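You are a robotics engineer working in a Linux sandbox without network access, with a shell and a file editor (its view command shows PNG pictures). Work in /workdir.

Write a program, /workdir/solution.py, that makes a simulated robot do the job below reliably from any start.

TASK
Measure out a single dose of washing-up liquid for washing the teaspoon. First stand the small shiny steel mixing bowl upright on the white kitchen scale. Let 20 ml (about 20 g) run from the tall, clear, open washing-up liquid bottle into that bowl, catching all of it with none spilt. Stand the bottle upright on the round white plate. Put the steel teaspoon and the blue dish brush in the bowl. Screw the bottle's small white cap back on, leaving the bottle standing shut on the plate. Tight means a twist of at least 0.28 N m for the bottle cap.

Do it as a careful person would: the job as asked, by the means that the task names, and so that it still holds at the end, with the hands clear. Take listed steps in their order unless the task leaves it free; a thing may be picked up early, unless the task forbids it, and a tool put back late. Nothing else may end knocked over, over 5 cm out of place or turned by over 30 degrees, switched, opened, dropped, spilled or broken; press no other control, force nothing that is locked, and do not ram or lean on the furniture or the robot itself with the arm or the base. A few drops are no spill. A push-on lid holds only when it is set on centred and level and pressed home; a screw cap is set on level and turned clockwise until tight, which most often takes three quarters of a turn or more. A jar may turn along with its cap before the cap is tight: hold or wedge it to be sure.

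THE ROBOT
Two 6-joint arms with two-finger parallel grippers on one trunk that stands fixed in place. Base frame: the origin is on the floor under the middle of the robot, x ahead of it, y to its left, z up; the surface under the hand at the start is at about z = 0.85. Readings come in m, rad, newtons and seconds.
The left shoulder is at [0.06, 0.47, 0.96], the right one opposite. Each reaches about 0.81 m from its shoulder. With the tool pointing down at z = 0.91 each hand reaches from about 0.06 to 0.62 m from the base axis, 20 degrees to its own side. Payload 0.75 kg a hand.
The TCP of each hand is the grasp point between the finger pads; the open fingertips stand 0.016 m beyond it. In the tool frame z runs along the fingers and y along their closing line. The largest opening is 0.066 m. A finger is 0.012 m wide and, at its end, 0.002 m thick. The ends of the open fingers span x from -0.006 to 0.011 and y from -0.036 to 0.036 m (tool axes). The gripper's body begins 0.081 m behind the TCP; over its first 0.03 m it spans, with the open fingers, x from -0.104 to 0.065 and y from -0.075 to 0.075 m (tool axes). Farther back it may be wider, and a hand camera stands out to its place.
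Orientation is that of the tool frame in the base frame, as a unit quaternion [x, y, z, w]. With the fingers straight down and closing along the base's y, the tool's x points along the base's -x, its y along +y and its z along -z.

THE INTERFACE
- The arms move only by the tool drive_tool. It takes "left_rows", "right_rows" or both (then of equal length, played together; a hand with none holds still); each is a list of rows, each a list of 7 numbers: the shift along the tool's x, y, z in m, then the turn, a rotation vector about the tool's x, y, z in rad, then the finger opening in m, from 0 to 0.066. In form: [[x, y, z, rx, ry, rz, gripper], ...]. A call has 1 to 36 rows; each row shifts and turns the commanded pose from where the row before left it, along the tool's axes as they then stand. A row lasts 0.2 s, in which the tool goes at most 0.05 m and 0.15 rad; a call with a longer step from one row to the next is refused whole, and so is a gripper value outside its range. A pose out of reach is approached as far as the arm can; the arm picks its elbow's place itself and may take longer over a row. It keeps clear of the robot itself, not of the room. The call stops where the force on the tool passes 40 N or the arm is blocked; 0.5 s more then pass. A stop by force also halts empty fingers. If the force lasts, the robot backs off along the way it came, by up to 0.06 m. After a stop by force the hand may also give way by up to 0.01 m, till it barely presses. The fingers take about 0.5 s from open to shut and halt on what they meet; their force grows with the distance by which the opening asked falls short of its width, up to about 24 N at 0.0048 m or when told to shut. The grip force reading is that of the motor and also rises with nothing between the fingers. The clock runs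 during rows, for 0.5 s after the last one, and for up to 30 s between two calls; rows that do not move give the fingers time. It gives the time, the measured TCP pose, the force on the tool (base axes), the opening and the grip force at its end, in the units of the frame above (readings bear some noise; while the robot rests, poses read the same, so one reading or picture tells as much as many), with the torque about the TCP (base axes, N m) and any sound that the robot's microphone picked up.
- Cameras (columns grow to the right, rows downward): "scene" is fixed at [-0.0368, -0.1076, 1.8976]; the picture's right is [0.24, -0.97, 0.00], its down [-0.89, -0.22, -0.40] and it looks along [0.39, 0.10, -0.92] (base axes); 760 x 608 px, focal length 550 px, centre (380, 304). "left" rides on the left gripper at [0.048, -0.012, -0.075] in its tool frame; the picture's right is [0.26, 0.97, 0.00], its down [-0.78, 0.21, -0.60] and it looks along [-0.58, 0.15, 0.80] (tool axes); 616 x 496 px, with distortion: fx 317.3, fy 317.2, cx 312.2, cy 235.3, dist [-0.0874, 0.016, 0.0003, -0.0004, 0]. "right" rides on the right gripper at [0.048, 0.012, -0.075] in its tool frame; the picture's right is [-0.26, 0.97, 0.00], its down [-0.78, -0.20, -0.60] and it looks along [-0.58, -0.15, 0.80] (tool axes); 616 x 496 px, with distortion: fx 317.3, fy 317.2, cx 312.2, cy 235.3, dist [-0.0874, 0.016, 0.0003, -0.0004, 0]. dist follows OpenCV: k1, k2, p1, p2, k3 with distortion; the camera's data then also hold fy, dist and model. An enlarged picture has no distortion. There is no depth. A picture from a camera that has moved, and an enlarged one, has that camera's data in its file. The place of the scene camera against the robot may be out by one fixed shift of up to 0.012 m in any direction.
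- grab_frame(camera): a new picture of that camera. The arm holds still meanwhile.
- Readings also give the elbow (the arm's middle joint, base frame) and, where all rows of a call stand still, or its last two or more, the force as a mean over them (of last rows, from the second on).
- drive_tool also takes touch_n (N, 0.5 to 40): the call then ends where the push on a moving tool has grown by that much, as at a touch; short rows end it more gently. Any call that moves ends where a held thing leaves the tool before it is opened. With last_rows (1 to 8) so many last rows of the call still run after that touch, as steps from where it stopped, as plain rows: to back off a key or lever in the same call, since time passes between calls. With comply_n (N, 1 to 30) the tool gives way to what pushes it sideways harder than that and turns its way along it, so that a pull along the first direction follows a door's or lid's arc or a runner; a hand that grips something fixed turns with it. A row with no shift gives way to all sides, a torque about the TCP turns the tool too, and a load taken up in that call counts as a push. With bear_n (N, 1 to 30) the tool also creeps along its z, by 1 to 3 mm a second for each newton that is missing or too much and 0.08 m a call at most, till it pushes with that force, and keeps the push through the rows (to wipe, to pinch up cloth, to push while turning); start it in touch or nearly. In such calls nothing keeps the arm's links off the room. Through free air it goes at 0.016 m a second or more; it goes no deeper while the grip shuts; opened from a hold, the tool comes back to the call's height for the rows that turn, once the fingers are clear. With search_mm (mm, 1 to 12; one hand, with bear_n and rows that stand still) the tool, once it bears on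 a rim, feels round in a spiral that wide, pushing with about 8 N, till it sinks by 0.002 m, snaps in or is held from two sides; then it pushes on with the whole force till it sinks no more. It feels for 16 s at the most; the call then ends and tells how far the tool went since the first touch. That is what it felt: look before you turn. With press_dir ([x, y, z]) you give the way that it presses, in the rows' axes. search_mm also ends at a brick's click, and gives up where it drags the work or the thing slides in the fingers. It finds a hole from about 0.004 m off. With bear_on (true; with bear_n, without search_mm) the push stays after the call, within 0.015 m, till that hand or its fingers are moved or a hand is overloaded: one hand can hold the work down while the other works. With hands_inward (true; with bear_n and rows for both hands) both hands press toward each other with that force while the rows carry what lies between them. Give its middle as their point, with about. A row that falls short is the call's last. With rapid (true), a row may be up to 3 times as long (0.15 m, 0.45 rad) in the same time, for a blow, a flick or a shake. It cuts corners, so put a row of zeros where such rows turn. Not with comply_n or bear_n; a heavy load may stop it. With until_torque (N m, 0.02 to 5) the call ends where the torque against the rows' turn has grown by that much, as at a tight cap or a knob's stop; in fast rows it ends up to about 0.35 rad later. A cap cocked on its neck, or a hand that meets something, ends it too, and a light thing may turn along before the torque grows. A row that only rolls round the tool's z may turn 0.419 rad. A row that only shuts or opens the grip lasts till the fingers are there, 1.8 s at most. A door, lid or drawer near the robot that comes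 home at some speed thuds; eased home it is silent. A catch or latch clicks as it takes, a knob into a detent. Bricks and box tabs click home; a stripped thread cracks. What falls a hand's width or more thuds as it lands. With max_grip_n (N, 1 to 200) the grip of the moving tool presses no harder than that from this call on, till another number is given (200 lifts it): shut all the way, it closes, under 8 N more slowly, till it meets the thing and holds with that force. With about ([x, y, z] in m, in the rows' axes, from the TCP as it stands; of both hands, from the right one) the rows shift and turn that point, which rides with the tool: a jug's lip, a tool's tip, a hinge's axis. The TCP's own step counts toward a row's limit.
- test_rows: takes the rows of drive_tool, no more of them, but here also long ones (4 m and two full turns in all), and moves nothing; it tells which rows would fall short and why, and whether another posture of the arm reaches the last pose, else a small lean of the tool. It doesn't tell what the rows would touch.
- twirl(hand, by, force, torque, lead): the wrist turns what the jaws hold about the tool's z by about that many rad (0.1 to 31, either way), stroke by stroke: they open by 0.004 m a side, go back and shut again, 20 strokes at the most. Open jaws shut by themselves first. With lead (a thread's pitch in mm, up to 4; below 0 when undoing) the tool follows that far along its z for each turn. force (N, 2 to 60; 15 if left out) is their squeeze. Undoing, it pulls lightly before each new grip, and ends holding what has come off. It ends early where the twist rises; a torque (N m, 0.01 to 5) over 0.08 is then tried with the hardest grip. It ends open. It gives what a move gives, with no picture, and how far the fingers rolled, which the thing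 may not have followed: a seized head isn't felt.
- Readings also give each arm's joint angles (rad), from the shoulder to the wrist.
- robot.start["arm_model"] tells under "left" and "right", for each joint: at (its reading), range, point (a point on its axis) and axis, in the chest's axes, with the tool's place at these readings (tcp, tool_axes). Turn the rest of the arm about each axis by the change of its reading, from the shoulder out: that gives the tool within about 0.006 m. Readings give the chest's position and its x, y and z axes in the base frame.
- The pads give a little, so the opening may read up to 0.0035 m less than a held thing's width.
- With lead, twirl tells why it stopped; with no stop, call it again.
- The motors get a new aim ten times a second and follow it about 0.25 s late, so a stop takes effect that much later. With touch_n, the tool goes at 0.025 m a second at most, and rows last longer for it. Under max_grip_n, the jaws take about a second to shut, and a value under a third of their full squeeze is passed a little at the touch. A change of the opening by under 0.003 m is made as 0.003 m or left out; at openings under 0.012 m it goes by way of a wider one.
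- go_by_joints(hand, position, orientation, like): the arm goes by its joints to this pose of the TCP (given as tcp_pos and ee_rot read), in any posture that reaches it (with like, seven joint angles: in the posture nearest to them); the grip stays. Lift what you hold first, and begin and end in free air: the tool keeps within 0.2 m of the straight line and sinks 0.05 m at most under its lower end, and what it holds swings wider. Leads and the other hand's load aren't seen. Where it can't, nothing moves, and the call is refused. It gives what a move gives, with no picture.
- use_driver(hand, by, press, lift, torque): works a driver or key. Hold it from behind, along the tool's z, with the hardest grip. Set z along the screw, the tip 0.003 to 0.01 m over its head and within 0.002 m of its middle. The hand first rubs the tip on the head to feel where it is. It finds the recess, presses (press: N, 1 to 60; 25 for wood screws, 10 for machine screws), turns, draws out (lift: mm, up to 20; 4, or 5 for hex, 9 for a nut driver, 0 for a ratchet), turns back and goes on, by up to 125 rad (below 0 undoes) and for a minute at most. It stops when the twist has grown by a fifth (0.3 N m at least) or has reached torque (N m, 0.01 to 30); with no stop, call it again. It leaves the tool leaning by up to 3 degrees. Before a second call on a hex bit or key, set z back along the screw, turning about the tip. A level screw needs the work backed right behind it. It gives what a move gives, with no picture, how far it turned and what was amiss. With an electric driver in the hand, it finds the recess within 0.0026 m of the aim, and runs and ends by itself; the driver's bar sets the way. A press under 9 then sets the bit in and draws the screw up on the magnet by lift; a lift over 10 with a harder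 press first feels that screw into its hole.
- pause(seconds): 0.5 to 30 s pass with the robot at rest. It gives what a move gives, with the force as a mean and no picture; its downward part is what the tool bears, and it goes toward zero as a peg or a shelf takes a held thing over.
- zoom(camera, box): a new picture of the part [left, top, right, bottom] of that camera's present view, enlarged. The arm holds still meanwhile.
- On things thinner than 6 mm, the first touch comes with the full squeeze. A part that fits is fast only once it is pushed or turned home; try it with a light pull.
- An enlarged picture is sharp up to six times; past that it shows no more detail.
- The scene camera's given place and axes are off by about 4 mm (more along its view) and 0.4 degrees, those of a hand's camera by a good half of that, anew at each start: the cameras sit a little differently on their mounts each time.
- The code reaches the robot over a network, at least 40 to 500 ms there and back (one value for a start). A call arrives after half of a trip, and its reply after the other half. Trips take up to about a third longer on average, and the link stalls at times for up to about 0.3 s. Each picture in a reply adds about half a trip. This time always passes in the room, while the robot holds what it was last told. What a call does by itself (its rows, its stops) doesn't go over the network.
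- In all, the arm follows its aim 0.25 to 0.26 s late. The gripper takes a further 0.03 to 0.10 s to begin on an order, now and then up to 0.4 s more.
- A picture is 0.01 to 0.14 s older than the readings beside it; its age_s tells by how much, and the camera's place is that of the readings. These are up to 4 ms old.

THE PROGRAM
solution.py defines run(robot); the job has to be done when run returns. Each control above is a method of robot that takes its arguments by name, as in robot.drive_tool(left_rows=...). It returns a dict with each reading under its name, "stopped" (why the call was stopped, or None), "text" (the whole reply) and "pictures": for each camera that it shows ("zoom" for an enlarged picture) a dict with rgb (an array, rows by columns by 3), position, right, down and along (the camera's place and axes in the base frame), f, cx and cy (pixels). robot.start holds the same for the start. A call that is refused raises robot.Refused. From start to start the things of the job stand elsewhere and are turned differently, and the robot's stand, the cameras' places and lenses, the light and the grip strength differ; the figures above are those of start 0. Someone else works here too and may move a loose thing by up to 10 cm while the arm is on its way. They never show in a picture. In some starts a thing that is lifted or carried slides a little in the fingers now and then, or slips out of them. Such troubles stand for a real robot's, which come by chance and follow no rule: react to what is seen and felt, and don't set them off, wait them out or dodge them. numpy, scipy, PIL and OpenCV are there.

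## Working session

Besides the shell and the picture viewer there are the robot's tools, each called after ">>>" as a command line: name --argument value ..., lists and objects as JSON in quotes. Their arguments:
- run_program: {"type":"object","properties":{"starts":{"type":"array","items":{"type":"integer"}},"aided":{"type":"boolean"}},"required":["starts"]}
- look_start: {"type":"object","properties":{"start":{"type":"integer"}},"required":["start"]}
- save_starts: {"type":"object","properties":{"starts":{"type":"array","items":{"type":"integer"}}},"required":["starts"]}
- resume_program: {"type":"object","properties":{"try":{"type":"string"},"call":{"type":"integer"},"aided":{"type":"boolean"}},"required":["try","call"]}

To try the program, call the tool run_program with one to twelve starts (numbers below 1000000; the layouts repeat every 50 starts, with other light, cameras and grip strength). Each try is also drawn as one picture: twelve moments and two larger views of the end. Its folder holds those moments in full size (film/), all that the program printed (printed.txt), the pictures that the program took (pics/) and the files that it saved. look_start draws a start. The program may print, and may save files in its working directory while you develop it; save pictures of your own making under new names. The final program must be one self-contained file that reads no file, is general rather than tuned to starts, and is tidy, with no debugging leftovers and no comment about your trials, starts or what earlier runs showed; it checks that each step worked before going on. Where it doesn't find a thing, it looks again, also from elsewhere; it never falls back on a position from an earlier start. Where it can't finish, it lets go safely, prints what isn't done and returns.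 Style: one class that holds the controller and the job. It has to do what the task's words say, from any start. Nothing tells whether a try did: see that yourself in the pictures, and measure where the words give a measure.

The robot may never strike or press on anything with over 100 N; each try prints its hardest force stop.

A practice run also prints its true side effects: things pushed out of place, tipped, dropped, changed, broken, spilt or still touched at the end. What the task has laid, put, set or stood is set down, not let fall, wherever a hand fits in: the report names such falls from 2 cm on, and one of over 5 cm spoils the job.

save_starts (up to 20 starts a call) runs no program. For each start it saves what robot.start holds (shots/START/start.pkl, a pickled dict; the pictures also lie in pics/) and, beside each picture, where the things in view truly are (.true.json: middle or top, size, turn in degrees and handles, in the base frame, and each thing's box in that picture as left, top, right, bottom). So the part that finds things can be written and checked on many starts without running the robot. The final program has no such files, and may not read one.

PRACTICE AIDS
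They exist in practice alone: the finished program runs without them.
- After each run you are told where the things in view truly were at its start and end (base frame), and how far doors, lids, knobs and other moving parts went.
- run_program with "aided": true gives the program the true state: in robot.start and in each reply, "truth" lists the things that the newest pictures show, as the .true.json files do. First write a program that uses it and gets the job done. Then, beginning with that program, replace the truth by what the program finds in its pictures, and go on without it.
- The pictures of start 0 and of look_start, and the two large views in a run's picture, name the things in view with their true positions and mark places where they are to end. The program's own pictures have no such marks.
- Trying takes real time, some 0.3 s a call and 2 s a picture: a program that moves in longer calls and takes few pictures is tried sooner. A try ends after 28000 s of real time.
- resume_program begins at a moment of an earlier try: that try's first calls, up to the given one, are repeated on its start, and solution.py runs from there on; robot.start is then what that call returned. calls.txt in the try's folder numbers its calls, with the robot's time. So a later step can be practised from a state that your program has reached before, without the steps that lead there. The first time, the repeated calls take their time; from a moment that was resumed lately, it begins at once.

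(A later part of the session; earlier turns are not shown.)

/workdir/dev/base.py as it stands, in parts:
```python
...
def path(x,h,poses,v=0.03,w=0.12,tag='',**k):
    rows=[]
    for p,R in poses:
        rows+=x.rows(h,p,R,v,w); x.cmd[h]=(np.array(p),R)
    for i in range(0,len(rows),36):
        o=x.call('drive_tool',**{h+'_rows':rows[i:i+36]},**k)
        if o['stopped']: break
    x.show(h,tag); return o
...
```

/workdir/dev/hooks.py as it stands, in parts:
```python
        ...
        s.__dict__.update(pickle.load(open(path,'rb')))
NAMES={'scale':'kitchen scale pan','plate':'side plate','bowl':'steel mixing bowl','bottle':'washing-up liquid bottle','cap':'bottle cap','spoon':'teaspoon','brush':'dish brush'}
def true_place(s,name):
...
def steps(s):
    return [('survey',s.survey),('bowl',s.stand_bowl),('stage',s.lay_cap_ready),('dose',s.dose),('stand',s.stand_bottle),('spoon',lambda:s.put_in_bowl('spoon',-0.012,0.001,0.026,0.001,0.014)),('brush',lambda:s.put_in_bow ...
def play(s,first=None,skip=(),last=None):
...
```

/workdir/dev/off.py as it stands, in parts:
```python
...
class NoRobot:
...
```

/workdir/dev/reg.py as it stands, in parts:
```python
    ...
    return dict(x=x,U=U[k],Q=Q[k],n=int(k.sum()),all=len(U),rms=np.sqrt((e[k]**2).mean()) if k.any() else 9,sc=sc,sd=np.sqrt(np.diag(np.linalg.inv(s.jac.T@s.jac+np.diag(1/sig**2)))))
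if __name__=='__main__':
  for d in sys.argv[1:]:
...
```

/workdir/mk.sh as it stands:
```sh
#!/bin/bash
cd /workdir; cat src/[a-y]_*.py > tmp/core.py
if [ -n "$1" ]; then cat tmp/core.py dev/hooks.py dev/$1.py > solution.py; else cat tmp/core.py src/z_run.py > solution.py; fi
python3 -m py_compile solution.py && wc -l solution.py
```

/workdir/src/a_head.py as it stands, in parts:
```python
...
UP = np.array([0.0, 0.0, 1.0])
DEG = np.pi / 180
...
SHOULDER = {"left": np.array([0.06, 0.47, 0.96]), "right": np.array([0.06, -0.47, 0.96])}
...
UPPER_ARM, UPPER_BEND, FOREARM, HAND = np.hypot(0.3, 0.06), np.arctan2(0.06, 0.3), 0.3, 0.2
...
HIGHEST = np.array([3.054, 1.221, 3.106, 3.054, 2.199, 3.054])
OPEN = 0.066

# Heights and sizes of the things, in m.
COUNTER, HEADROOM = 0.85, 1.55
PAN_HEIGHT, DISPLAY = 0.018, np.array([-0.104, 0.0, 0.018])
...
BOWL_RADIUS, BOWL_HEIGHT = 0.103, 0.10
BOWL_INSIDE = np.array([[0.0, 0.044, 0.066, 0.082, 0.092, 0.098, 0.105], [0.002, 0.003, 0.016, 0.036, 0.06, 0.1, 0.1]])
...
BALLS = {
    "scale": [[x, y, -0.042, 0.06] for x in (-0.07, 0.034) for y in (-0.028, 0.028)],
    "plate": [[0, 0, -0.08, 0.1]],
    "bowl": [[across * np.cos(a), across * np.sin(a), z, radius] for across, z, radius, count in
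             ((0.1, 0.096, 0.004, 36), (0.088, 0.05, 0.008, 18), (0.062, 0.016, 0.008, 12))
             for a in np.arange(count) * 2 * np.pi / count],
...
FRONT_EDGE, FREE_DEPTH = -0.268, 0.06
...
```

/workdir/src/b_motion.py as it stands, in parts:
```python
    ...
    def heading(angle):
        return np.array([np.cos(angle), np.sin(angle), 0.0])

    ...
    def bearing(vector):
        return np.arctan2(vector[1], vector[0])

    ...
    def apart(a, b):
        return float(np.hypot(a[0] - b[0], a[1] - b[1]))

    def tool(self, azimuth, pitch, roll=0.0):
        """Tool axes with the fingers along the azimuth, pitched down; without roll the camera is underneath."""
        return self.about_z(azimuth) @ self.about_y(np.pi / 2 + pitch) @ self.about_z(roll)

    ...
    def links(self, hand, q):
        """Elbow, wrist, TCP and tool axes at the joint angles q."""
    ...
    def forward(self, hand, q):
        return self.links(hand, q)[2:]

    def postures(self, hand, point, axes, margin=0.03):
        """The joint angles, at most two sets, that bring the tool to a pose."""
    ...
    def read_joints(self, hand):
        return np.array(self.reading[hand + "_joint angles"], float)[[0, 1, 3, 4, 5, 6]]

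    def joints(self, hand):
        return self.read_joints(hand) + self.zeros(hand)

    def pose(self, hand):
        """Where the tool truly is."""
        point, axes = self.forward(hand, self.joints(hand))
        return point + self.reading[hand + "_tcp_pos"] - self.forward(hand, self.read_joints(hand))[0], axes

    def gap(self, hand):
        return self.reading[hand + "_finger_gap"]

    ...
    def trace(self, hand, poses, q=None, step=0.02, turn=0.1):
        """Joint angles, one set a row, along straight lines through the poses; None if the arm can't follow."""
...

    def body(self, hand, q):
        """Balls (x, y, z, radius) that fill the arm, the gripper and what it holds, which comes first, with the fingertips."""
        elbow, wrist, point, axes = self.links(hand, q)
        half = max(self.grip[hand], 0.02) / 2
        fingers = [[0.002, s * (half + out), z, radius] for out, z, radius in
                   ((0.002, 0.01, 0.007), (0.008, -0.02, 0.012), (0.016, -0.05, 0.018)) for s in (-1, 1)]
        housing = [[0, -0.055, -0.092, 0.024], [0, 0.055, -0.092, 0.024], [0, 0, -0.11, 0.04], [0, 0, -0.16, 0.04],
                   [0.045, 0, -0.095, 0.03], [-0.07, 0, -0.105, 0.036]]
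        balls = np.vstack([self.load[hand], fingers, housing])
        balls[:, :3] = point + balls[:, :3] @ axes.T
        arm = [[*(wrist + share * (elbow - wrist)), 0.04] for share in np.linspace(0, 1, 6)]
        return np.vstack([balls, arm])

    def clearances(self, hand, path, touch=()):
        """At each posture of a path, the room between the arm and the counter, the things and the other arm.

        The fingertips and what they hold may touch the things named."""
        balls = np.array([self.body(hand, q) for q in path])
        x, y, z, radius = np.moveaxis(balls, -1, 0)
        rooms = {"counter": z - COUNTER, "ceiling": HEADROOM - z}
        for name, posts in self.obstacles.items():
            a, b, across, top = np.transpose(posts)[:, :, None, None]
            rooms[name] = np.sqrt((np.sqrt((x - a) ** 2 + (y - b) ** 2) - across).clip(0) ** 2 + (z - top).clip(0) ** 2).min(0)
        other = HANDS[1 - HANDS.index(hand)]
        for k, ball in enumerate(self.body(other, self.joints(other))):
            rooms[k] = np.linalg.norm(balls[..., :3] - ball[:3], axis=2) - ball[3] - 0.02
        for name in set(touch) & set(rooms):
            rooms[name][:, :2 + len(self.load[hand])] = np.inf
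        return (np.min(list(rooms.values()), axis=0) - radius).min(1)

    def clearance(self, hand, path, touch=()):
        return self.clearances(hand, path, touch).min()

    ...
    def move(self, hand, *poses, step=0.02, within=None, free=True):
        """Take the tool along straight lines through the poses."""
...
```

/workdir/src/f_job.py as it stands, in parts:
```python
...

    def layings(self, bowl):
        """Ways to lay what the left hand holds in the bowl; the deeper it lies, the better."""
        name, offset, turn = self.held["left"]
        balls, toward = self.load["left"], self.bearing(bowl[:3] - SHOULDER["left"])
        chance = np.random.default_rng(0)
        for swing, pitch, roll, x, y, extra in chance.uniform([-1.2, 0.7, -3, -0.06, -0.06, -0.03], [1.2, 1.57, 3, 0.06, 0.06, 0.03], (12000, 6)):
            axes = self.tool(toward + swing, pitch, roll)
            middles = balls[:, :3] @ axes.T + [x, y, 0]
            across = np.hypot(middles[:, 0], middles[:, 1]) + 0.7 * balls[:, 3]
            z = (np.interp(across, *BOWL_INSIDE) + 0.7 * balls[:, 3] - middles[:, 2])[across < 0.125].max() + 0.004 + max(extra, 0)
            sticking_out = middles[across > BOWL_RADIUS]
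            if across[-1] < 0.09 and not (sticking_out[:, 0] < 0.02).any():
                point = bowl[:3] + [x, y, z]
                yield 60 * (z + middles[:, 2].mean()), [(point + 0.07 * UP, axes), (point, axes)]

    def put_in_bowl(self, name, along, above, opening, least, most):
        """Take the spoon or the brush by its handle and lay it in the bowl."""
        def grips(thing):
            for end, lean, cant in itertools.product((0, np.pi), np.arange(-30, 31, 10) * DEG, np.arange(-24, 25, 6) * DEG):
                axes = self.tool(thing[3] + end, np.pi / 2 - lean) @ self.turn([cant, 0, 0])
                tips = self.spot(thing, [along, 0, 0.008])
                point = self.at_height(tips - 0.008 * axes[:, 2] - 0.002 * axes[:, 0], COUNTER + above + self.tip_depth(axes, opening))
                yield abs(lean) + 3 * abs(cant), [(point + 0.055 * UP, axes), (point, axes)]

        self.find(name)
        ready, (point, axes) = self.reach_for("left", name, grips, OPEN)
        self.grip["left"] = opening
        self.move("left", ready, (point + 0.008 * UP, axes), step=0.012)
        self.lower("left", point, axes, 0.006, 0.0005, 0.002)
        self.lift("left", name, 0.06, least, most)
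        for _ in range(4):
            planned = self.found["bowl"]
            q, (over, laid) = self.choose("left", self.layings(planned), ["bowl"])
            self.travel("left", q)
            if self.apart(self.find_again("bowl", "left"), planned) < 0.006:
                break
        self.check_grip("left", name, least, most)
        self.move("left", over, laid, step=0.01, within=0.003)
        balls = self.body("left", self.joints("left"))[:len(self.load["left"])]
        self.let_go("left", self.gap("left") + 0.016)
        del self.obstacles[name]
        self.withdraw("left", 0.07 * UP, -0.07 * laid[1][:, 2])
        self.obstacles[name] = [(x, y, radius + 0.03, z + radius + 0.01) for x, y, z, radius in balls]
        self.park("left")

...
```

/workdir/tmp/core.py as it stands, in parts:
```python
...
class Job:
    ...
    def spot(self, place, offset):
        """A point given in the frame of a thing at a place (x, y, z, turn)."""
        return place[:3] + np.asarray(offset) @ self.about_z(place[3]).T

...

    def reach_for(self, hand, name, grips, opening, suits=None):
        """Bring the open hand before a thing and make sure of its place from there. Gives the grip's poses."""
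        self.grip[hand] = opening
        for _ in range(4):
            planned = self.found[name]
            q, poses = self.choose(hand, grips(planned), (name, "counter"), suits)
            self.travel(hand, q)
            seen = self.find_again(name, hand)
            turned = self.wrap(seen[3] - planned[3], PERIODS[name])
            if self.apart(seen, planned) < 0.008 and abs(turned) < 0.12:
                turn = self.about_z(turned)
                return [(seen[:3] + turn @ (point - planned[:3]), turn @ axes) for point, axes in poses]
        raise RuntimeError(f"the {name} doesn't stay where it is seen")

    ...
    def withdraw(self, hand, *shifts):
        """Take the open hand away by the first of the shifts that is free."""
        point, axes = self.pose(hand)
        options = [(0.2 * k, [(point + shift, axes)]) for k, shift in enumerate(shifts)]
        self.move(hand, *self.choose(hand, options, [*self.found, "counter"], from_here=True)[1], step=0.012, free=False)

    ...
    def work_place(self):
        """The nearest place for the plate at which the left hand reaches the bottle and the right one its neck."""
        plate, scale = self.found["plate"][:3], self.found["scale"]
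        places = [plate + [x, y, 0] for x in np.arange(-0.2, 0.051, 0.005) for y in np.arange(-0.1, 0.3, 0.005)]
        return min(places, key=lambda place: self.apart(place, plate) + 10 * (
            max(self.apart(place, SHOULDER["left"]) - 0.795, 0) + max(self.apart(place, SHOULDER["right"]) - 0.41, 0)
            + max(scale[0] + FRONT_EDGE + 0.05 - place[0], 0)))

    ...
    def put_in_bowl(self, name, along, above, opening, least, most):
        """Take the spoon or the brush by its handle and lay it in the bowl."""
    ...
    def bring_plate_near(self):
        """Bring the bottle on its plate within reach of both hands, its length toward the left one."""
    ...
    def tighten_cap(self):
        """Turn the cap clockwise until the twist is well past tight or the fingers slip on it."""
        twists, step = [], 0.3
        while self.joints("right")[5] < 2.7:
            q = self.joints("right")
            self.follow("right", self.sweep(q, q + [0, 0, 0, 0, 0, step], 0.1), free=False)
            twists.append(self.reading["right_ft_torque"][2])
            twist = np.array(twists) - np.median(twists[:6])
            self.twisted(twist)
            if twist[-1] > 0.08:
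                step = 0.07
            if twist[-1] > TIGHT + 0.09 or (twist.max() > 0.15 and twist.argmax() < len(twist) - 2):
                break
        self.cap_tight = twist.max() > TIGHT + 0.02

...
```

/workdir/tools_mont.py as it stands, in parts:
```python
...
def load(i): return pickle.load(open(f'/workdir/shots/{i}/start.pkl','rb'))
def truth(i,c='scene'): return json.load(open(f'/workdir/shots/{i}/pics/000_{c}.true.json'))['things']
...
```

```bash
cd /workdir && cat > dev/mock.py <<'E'
"""kinematic mock: checks that the planning works on the saved layouts"""
from dev.off import *
import traceback
NAMES={'scale':'kitchen scale pan','plate':'side plate','bowl':'steel mixing bowl','bottle':'washing-up liquid bottle','cap':'bottle cap','spoon':'teaspoon','brush':'dish brush'}
WIDTH={'bowl':0.0104,'bottle':0.04,'cap':0.032,'spoon':0.005,'brush':0.016}
class Mock(Job):
    def __init__(s,i,shake=0):
        super().__init__(NoRobot(load(i))); s.W={}; s.rep=[]; s.nrows=0; s.w=173; s.target=None; s.touchy=()
        T={t['name']:t for t in truth(i)}
        for n,m in NAMES.items():
            if m in T: t=T[m]; s.W[n]=np.r_[(t.get('centre') or t['top'])[:2],COUNTER,0 if n in('scale','plate','bowl','cap') else t['yaw']*DEG]
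        s.W['cap']=s.W['scale']+[0,-0.3,0,0]
        if shake:
            g=np.random.default_rng(i+100*shake); n=['bowl','bottle','cap','spoon','brush','plate'][g.integers(6)]
            for _ in range(200):
                p=s.W[n]+np.r_[g.uniform(.04,.1)*s.heading(g.uniform(0,6.3)),0]; b=np.array(BALLS[n]); c=s.spot(p,b[:,:3])
                ok=p[0]>s.W['scale'][0]+FRONT_EDGE+(.05 if n in('bowl','plate') else .02) and (c[:,0]+b[:,3]).max()<s.W['scale'][0]+.09
                for m in s.W:
                    if m!=n: o=np.array(BALLS[m]); d=s.spot(s.W[m],o[:,:3]); ok&=(np.linalg.norm(c[:,None,:2]-d[:,:2],axis=2)-b[:,3:]-o[:,3]).min()>0.01 and s.apart(p,s.W[m])>.05
                if ok: s.W[n]=p; s.rep.append('moved:'+n); break
    def ask(s,c,**k): return {'stopped':None}
    def drive(s,h,path,free=True,caution=1):
        q=path[-1]; s.nrows+=len(path)+4; s.reading[h+'_joint angles']=np.insert(q,2,0); s.reading[h+'_tcp_pos']=s.forward(h,q)[0]
        s.reading['right_ft_torque']=[0,0,0.08+np.clip(s.joints('right')[5]-1.4,0,.37)]
    def settle(s,*a,**k): pass
    def fingers(s,h,o,**k):
        s.grip[h]=o; s.reading[h+'_finger_gap']=o
        if o==0: s.reading[h+'_finger_gap']=0.026 if s.target=='bottle' and s.pose(h)[0][2]>1.1 else WIDTH[s.target]
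    def lower(s,h,p,R,*a): s.move(h,(p,R))
    def reach_for(s,h,n,*a): s.target=n; return super().reach_for(h,n,*a)
    def grab(s,c): return None
    def enlarge(s,*a): return None
    def draw_map(s): pass
    def calibrate(s,h): pass
    def note(s,n,p): s.W[n]=p; return super().note(n,p)
    def search(s,n,v): return s.W[n]
    def locate(s,n,v,near): return s.W[n]
    def weigh(s,v): return s.w
    def dosed(s,*a): s.w+=5
    def twisted(s,*a): pass
    def find_mouth(s,m): return m
    def find_held_cap(s): return s.held['right'][1]
    def turn_bottle(s,y): s.rep.append('TURN'); super().turn_bottle(y)
    def slide_plate(s,t): s.rep.append('SLIDE%.0f'%(100*s.apart(t,s.found['plate']))); super().slide_plate(t)
    def choose(s,h,options,touch=(),*a,**k):
        options=list(options); t=time.time(); q,poses=super().choose(h,options,touch,*a,**k); path=s.trace(h,poses,q); room=s.clearance(h,path,touch)
        c=next(c for c,p in options if p is poses)-min(c for c,p in options); who=traceback.extract_stack()[-2].name; who=s.target if who=='reach_for' else who
        if who=='put_in_bowl' and s.held: s.rep.append('%s+%.0fmm r%.0f'%(s.held[h][0],c/60*1e3,room*1e3))
        elif room<0.01 or c>0.8 or time.time()-t>4: s.rep.append('%s(c%.1f r%.0f %.0fs)'%(who,c,room*1e3,time.time()-t))
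        return q,poses
def steps(s):
    return [('survey',s.survey),('bowl',s.stand_bowl),('stage',s.lay_cap_ready),('dose',s.dose),('stand',s.stand_bottle),('spoon',lambda:s.put_in_bowl('spoon',-0.012,0.001,0.026,0.001,0.014)),('brush',lambda:s.put_in_bowl('brush',-0.01,0.007,0.045,0.008,0.028)),('shut',s.shut_bottle),('back',s.return_plate)]
def one(a):
    i,shake=a; s=Mock(i,shake); t=time.time()
    for n,f in steps(s):
        try: f()
        except Exception as e:
            s.rep.append('FAIL in %s: %s @%s'%(n,e,'>'.join(f.name for f in traceback.extract_tb(e.__traceback__)[1:] if f.name not in('choose','<lambda>')))); break
    return '%2d %3.0fs rows %4d '%(i,time.time()-t,s.nrows)+' '.join(s.rep)
if __name__=='__main__':
    from multiprocessing import Pool
    shake=int(os.environ.get('SHAKE',0)); L=list(map(int,sys.argv[1:])) or range(40)
    with Pool(2) as p:
        for r in p.imap(one,[(i,shake) for i in L]): print(r,flush=True)
E
export OMP_NUM_THREADS=1 OPENBLAS_NUM_THREADS=1; sed -i 's/^cd \/workdir;/cd \/workdir; export OMP_NUM_THREADS=1 OPENBLAS_NUM_THREADS=1;/' py; time ./py dev/mock.py 0 1 5 18 22 25
```

```text
 0   3s rows 1340 TURN bottle(c0.0 r6 0s) withdraw(c0.0 r8 0s) spoon+4mm r21 brush+20mm r16 bottle(c0.0 r6 0s) withdraw(c0.0 r9 0s)
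 1   3s rows  862 bottle(c0.0 r6 0s) withdraw(c0.0 r8 0s) spoon+30mm r4 brush+57mm r16 SLIDE18 FAIL in shut: the right arm has no way to do it @shut_bottle>bring_plate_near>slide_plate>slide_plate>reach_for>reach_for
 5   5s rows 1421 bottle(c0.0 r6 0s) withdraw(c0.2 r6 0s) spoon+13mm r9 brush+10mm r21 SLIDE2 bottle(c0.4 r9 0s) SLIDE2
18   6s rows 1507 cap(c1.0 r17 0s) bottle(c0.0 r6 0s) withdraw(c0.2 r6 0s) spoon+39mm r3 withdraw(c0.0 r6 0s) brush+83mm r17 SLIDE20 bottle(c0.3 r7 0s) SLIDE20
22   5s rows 1505 bottle(c0.0 r6 0s) dose(c0.3 r8 0s) stand_bottle(c0.8 r45 0s) withdraw(c0.0 r8 0s) spoon+17mm r3 brush+25mm r18 SLIDE4 TURN bottle(c0.3 r7 0s) SLIDE4
25   6s rows 1474 bottle(c0.0 r6 0s) withdraw(c0.0 r8 0s) spoon+40mm r18 brush+86mm r18 SLIDE18 bottle(c0.4 r9 0s) SLIDE18
real	0m15.889s
user	0m28.730s
sys	0m0.201s
```

```bash
cd /workdir && python3 - <<'E'
p='src/b_motion.py'; t=open(p).read()
a=t.index('    def body('); b=t.index('    def clearances(')
t=t[:a]+'''    def gripper(self, hand):
        """Balls (x, y, z, radius) in the tool frame that fill what is held, the fingertips and the rest of the hand."""
        half = max(self.grip[hand], 0.01) / 2
        fingers = [[0.002, side * (half + out), z, radius] for out, z, radius in
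                   ((0.002, 0.01, 0.007), (0.008, -0.02, 0.012), (0.016, -0.05, 0.018)) for side in (-1, 1)]
        return np.vstack([self.load[hand], fingers, HOUSING])

    def body(self, hand, q):
        """Balls that fill the gripper and the forearm at the joint angles q."""
        elbow, wrist, point, axes = self.links(hand, q)
        balls = self.gripper(hand)
        balls[:, :3] = point + balls[:, :3] @ axes.T
        return np.vstack([balls, np.c_[np.linspace(wrist, elbow, 6), np.full(6, 0.04)]])

'''+t[b:]
open(p,'w').write(t)
p='src/a_head.py'; t=open(p).read()
t=t.replace('''OPEN = 0.066
''','''OPEN = 0.066
HOUSING = [[0, -0.055, -0.092, 0.024], [0, 0.055, -0.092, 0.024], [0, 0, -0.11, 0.04], [0, 0, -0.16, 0.04],
           [0.045, 0, -0.095, 0.03], [-0.07, 0, -0.105, 0.036]]
''')
open(p,'w').write(t)
p='src/f_job.py'; t=open(p).read()
a=t.index('    def layings('); b=t.index('    def put_in_bowl(')
t=t[:a]+'''    def layings(self, bowl):
        """Ways to lay what the left hand holds in the bowl; the deeper it lies, the better."""
        _, offset, turn = self.held["left"]
        balls, count = self.gripper("left"), len(self.load["left"])
        draws = np.random.default_rng(0).uniform([-np.pi, -0.3, -1, -0.08, -0.03], [np.pi, 0.8, 1, 0.04, 0.03], (40000, 5))
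        axes = Rotation.from_euler("ZYX", draws[:, :3]).as_matrix() @ turn.T
        points = Rotation.from_euler("z", draws[:, :1]).apply(np.c_[draws[:, 3:], 0 * draws[:, 0]]) - axes @ offset
        middles = points[:, None] + balls[:, :3] @ axes.transpose(0, 2, 1)
        across, wall = np.linalg.norm(middles[..., :2], axis=2), np.linspace(0, BOWL_RADIUS, 200)
        needs = []
        for k, radius in enumerate(balls[:, 3] + np.where(np.arange(len(balls)) < count + 2, 0.003, 0.009)):
            far = np.linspace(0, 0.2, 200)[:, None]
            rests = np.interp(wall, *BOWL_INSIDE) + np.sqrt((radius ** 2 - (far - wall) ** 2).clip(0))
            needs.append(np.interp(across[:, k], far[:, 0], (rests * (np.abs(far - wall) < radius)).max(1)) - middles[:, k, 2])
        points[:, 2] += np.max(needs, axis=0)
        costs = 60 * (2 * np.max(needs, axis=0) - np.max(needs[:count], axis=0) + middles[:, :count, 2].mean(1))
        points += bowl[:3]
        good = (across[:, count - 1] < 0.09) & ((across[:, :count] < BOWL_RADIUS) | (middles[:, :count, 0] > 0.02)).all(1)
        good &= np.linalg.norm(points + 0.05 * UP - HAND * axes[:, :, 2] - SHOULDER["left"], axis=1) < 0.615
        for k in np.nonzero(good)[0]:
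            back = 0.05 * UP - 0.03 * self.heading(self.bearing(bowl[:3] - SHOULDER["left"]))
            yield costs[k], [(points[k] + back + 0.03 * UP, axes[k]), (points[k] + 0.015 * UP, axes[k]), (points[k], axes[k])]

'''+t[b:]
t=t.replace("def put_in_bowl(self, name, along, above, opening, least, most):","def put_in_bowl(self, name, along, above, slant, opening, least, most):")
t=t.replace("yield abs(lean) + 3 * abs(cant), [(point","yield 2 * abs(lean * np.cos(end) - slant) + 3 * abs(cant) + 2 * (slant * np.cos(end) < 0), [(point")
t=t.replace("q, (over, laid) = self.choose","q, poses = self.choose").replace('self.move("left", over, laid, step=0.01, within=0.003)','self.move("left", *poses, step=0.01, within=0.003)')
t=t.replace('''        self.withdraw("left", 0.07 * UP, -0.07 * laid[1][:, 2])
''','''        self.move("left", *poses[1::-1], step=0.012, free=False)
''')
open(p,'w').write(t)
for p in ('dev/mock.py','dev/hooks.py'):
    t=open(p).read()
    t=t.replace("'spoon',-0.012,0.001,0.026","'spoon',-0.012,0.001,0,0.026").replace("'brush',-0.01,0.007,0.045","'brush',-0.01,0.007,-20*DEG,0.045")
    t=t.replace("s.rep.append('%s+%.0fmm r%.0f'%(s.held[h][0],c/60*1e3,room*1e3))","s.rep.append('%s+%.0fmm z%.0f r%.0f'%(s.held[h][0],c/60*1e3,1e3*(s.body(h,path[-1])[:len(s.load[h]),2].mean()-.868),room*1e3))")
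    t=t.replace("elif room<0.01 or c>0.8","elif room<0.0055 or c>0.9")
    open(p,'w').write(t)
E
./py dev/mock.py 0 1 5 18 22 25 13 11
```

```text
 0   5s rows 1346 TURN spoon+1mm z30 r17 brush+18mm z95 r18
 1   4s rows  833 spoon+0mm z60 r9 brush+40mm z117 r14 SLIDE18 FAIL in shut: the right arm has no way to do it @shut_bottle>bring_plate_near>slide_plate>slide_plate>reach_for>reach_for
 5   5s rows 1413 spoon+3mm z36 r14 brush+12mm z89 r18 SLIDE2 SLIDE2
18   5s rows 1488 cap(c1.0 r17 0s) spoon(c1.0 r25 0s) spoon+0mm z34 r5 brush+13mm z89 r12 SLIDE20 SLIDE20
22   5s rows 1513 spoon+1mm z41 r6 brush+15mm z92 r15 SLIDE4 TURN SLIDE4
25   7s rows 1487 spoon(c1.0 r25 0s) spoon+6mm z53 r12 brush+34mm z111 r9 SLIDE18 SLIDE18
13   4s rows  864 spoon+0mm z54 r9 brush+36mm z113 r17 SLIDE18 FAIL in shut: the right arm has no way to do it @shut_bottle>bring_plate_near>slide_plate>slide_plate>reach_for>reach_for
11   4s rows  840 spoon(c1.0 r20 0s) spoon+3mm z61 r11 brush+40mm z117 r18 SLIDE8 FAIL in shut: the right arm has no way to do it @shut_bottle>bring_plate_near>slide_plate>slide_plate>reach_for>reach_for
```

```bash
cd /workdir && cat > tmp/t6.py <<'E'
from dev.mock import *
class M(Mock):
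    def layings(s,bowl):
        L=sorted(super().layings(bowl),key=lambda o:o[0]); n,off,turn=s.held['left']
        if n=='brush':
            for c,poses in L[:400:16]:
                p,R=poses[-1]; T=R@turn; qs=s.postures('left',*poses[0]); path=qs and s.trace('left',poses,qs[0])
                print('%.0f'%(c/60*1e3),'head az %.0f incl %.0f'%(s.bearing(T[:,0])/DEG,-np.arcsin(T[2,0])/DEG),(p-bowl[:3]).round(3),'pitch %.0f'%(-np.arcsin(R[2,2])/DEG),len(qs),path and (s.clearances('left',path,['bowl']).round(3)[[0,len(path)//2,-1]],path[-1].round(2)))
        return L
s=M(1)
for n,f in steps(s)[:7]: f()
print(s.rep)
try: s.bring_plate_near()
except Exception as e:
    print(e,s.found['plate'],s.work_place())
    pl=s.found['plate']; toward=s.bearing(s.work_place()-pl[:3])
    for pitch in (75,60):
      for roll in (0,np.pi):
        axes=s.tool(toward,pitch*DEG,roll); p=pl[:3]+0.025*UP-0.11*s.heading(toward)
        for q in s.postures('right',p,axes,-1): print(pitch,roll,q.round(2),s.clearance('right',[q],['plate','counter']))
E
./py tmp/t6.py
```

```text
77 head az 115 incl 34 [ 0.029 -0.049  0.098] pitch 34 2 (array([ 0.01 , -0.008, -0.01 ]), array([ 0.61,  0.93,  0.69,  0.3 ,  0.58, -0.66]))
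80 head az -172 incl 32 [ 0.051 -0.002  0.101] pitch 36 2 (array([ 0.011, -0.008, -0.01 ]), array([ 0.7 ,  1.01,  0.5 , -0.58,  0.85,  1.02]))
81 head az 167 incl 32 [0.049 0.001 0.102] pitch 36 2 (array([ 0.022, -0.008, -0.01 ]), array([ 0.61,  0.86,  0.79, -0.18,  0.56,  0.46]))
83 head az 168 incl 32 [ 0.049 -0.025  0.101] pitch 31 1 (array([ 0.013, -0.008, -0.01 ]), array([0.56, 0.91, 0.75, 0.41, 0.5 , 0.04]))
84 head az 99 incl 31 [ 0.026 -0.062  0.104] pitch 34 2 (array([ 0.02 , -0.008, -0.009]), array([ 0.6 ,  1.  ,  0.53,  0.43,  0.69, -0.97]))
85 head az -179 incl 33 [0.04  0.007 0.105] pitch 34 2 (array([ 0.026, -0.008, -0.01 ]), array([ 0.65,  0.81,  0.89, -0.47,  0.54,  0.91]))
86 head az 180 incl 34 [0.04  0.002 0.107] pitch 35 2 (array([ 0.026, -0.008, -0.01 ]), array([ 0.68,  0.85,  0.8 , -0.56,  0.64,  0.94]))
87 head az 154 incl 26 [ 0.034 -0.023  0.105] pitch 39 1 (array([ 0.035, -0.008, -0.01 ]), array([ 0.53,  0.98,  0.51,  0.44,  0.84, -0.11]))
87 head az 124 incl 42 [ 0.052 -0.039  0.112] pitch 27 2 (array([ 0.008, -0.008, -0.008]), array([ 0.56,  0.96,  0.65,  0.54,  0.52, -0.72]))
88 head az -178 incl 32 [0.07  0.03  0.109] pitch 36 2 (array([ 0.022, -0.008, -0.01 ]), array([ 0.61,  0.92,  0.65, -0.44,  0.71,  0.82]))
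89 head az 128 incl 37 [ 0.017 -0.064  0.107] pitch 30 1 (array([ 0.013, -0.008, -0.01 ]), array([ 0.71,  0.88,  0.79, -0.3 ,  0.46,  0.06]))
90 head az 150 incl 44 [ 0.059 -0.03   0.114] pitch 26 2 (array([ 0.006, -0.008, -0.01 ]), array([ 0.63,  0.91,  0.76, -0.19,  0.36,  0.23]))
90 head az 165 incl 42 [ 0.052 -0.018  0.112] pitch 24 2 (array([ 0.007, -0.008, -0.01 ]), array([ 0.55,  0.84,  0.91,  0.65,  0.29, -0.34]))
91 head az -162 incl 26 [0.065 0.033 0.109] pitch 36 2 (array([ 0.029, -0.008, -0.01 ]), array([ 0.6 ,  0.87,  0.75, -0.44,  0.65,  1.12]))
93 head az 105 incl 17 [ 0.009 -0.044  0.107] pitch 42 1 (array([ 0.051, -0.001, -0.008]), array([ 0.68,  0.9 ,  0.63, -0.08,  0.78, -0.62]))
94 head az 176 incl 30 [0.045 0.011 0.107] pitch 35 1 (array([ 0.03 , -0.008, -0.01 ]), array([0.57, 0.79, 0.91, 0.03, 0.47, 0.43]))
96 head az -153 incl 38 [0.054 0.031 0.111] pitch 27 2 (array([ 0.01 , -0.008, -0.01 ]), array([ 0.7 ,  0.87,  0.83, -1.01,  0.73,  1.63]))
97 head az 165 incl 28 [ 0.029 -0.027  0.116] pitch 40 1 (array([ 0.044, -0.003, -0.01 ]), array([ 0.65,  0.92,  0.58, -0.11,  0.78,  0.42]))
98 head az -172 incl 19 [0.063 0.045 0.112] pitch 40 1 (array([ 0.051, -0.001, -0.008]), array([0.51, 0.83, 0.77, 0.08, 0.67, 0.61]))
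99 head az 115 incl 24 [ 0.025 -0.033  0.11 ] pitch 34 2 (array([ 0.041, -0.008, -0.009]), array([ 0.71,  0.86,  0.78, -0.47,  0.59, -0.13]))
100 head az -172 incl 42 [0.044 0.023 0.117] pitch 27 2 (array([ 0.016, -0.008, -0.01 ]), array([ 0.7 ,  0.82,  0.9 , -0.98,  0.66,  1.36]))
101 head az 174 incl 11 [0.047 0.019 0.111] pitch 38 2 (array([ 0.068,  0.015, -0.007]), array([0.44, 0.96, 0.54, 0.58, 0.92, 0.22]))
102 head az 124 incl 31 [ 0.025 -0.02   0.122] pitch 37 1 (array([ 0.046, -0.006, -0.008]), array([ 0.61,  0.82,  0.79,  0.07,  0.62, -0.38]))
103 head az 140 incl 34 [ 0.035 -0.006  0.125] pitch 32 2 (array([ 0.045, -0.005, -0.008]), array([ 0.46,  0.94,  0.59,  0.74,  0.87, -0.57]))
105 head az -174 incl 8 [0.038 0.013 0.114] pitch 40 2 (array([ 0.073,  0.02 , -0.003]), array([0.5 , 0.86, 0.71, 0.38, 0.78, 0.53]))
['spoon+0mm z60 r9', 'brush+40mm z117 r14']
the right arm has no way to do it [ 0.504 -0.39   0.85   0.   ] [ 0.404 -0.245  0.85 ]
75 0 [-0.1   0.74  1.07  0.2   1.5  -2.3 ] -0.009348773064457673
75 0 [-0.1   0.74  1.07 -2.94 -1.5   0.84] -0.009348773064457673
75 3.141592653589793 [-0.1   0.74  1.07  0.2   1.5   0.84] -0.012642055403911168
75 3.141592653589793 [-0.1   0.74  1.07 -2.94 -1.5  -2.3 ] -0.012642055403911168
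60 0 [-0.16  0.92  0.81  0.38  1.78 -2.33] 0.00012926131451010403
60 0 [-0.16  0.92  0.81 -2.76 -1.78  0.81] 0.00012926131451010403
60 3.141592653589793 [-0.16  0.92  0.81  0.38  1.78  0.81] -0.03243300030764321
60 3.141592653589793 [-0.16  0.92  0.81 -2.76 -1.78 -2.33] -0.032433000307643296
```

```bash
cd /workdir; ls; ls src dev; wc -l src/* dev/hooks.py dev/mock.py; cat mk.sh
```

```text
__pycache__
dev
mk.sh
mo.py
pics
py
runs
shots
solution.py
src
start0
tmp
tools_mont.py
dev:
base.py
cal.py
e1.py
e2.py
e3.py
e4.py
e5.py
e6.py
hooks.py
mock.py
off.py
reg.py
x1.py
x2.py
x3.py
x4.py
x5.py
x6.py
x7.py

src:
a_head.py
b_motion.py
c_camera.py
d_finding.py
e_handling.py
f_job.py
  106 src/a_head.py
  338 src/b_motion.py
  257 src/c_camera.py
   65 src/d_finding.py
   58 src/e_handling.py
  370 src/f_job.py
   97 dev/hooks.py
   64 dev/mock.py
 1355 total
#!/bin/bash
cd /workdir; cat src/[a-y]_*.py > tmp/core.py
if [ -n "$1" ]; then cat tmp/core.py dev/hooks.py dev/$1.py > solution.py; else cat tmp/core.py src/z_run.py > solution.py; fi
python3 -m py_compile solution.py && wc -l solution.py
```

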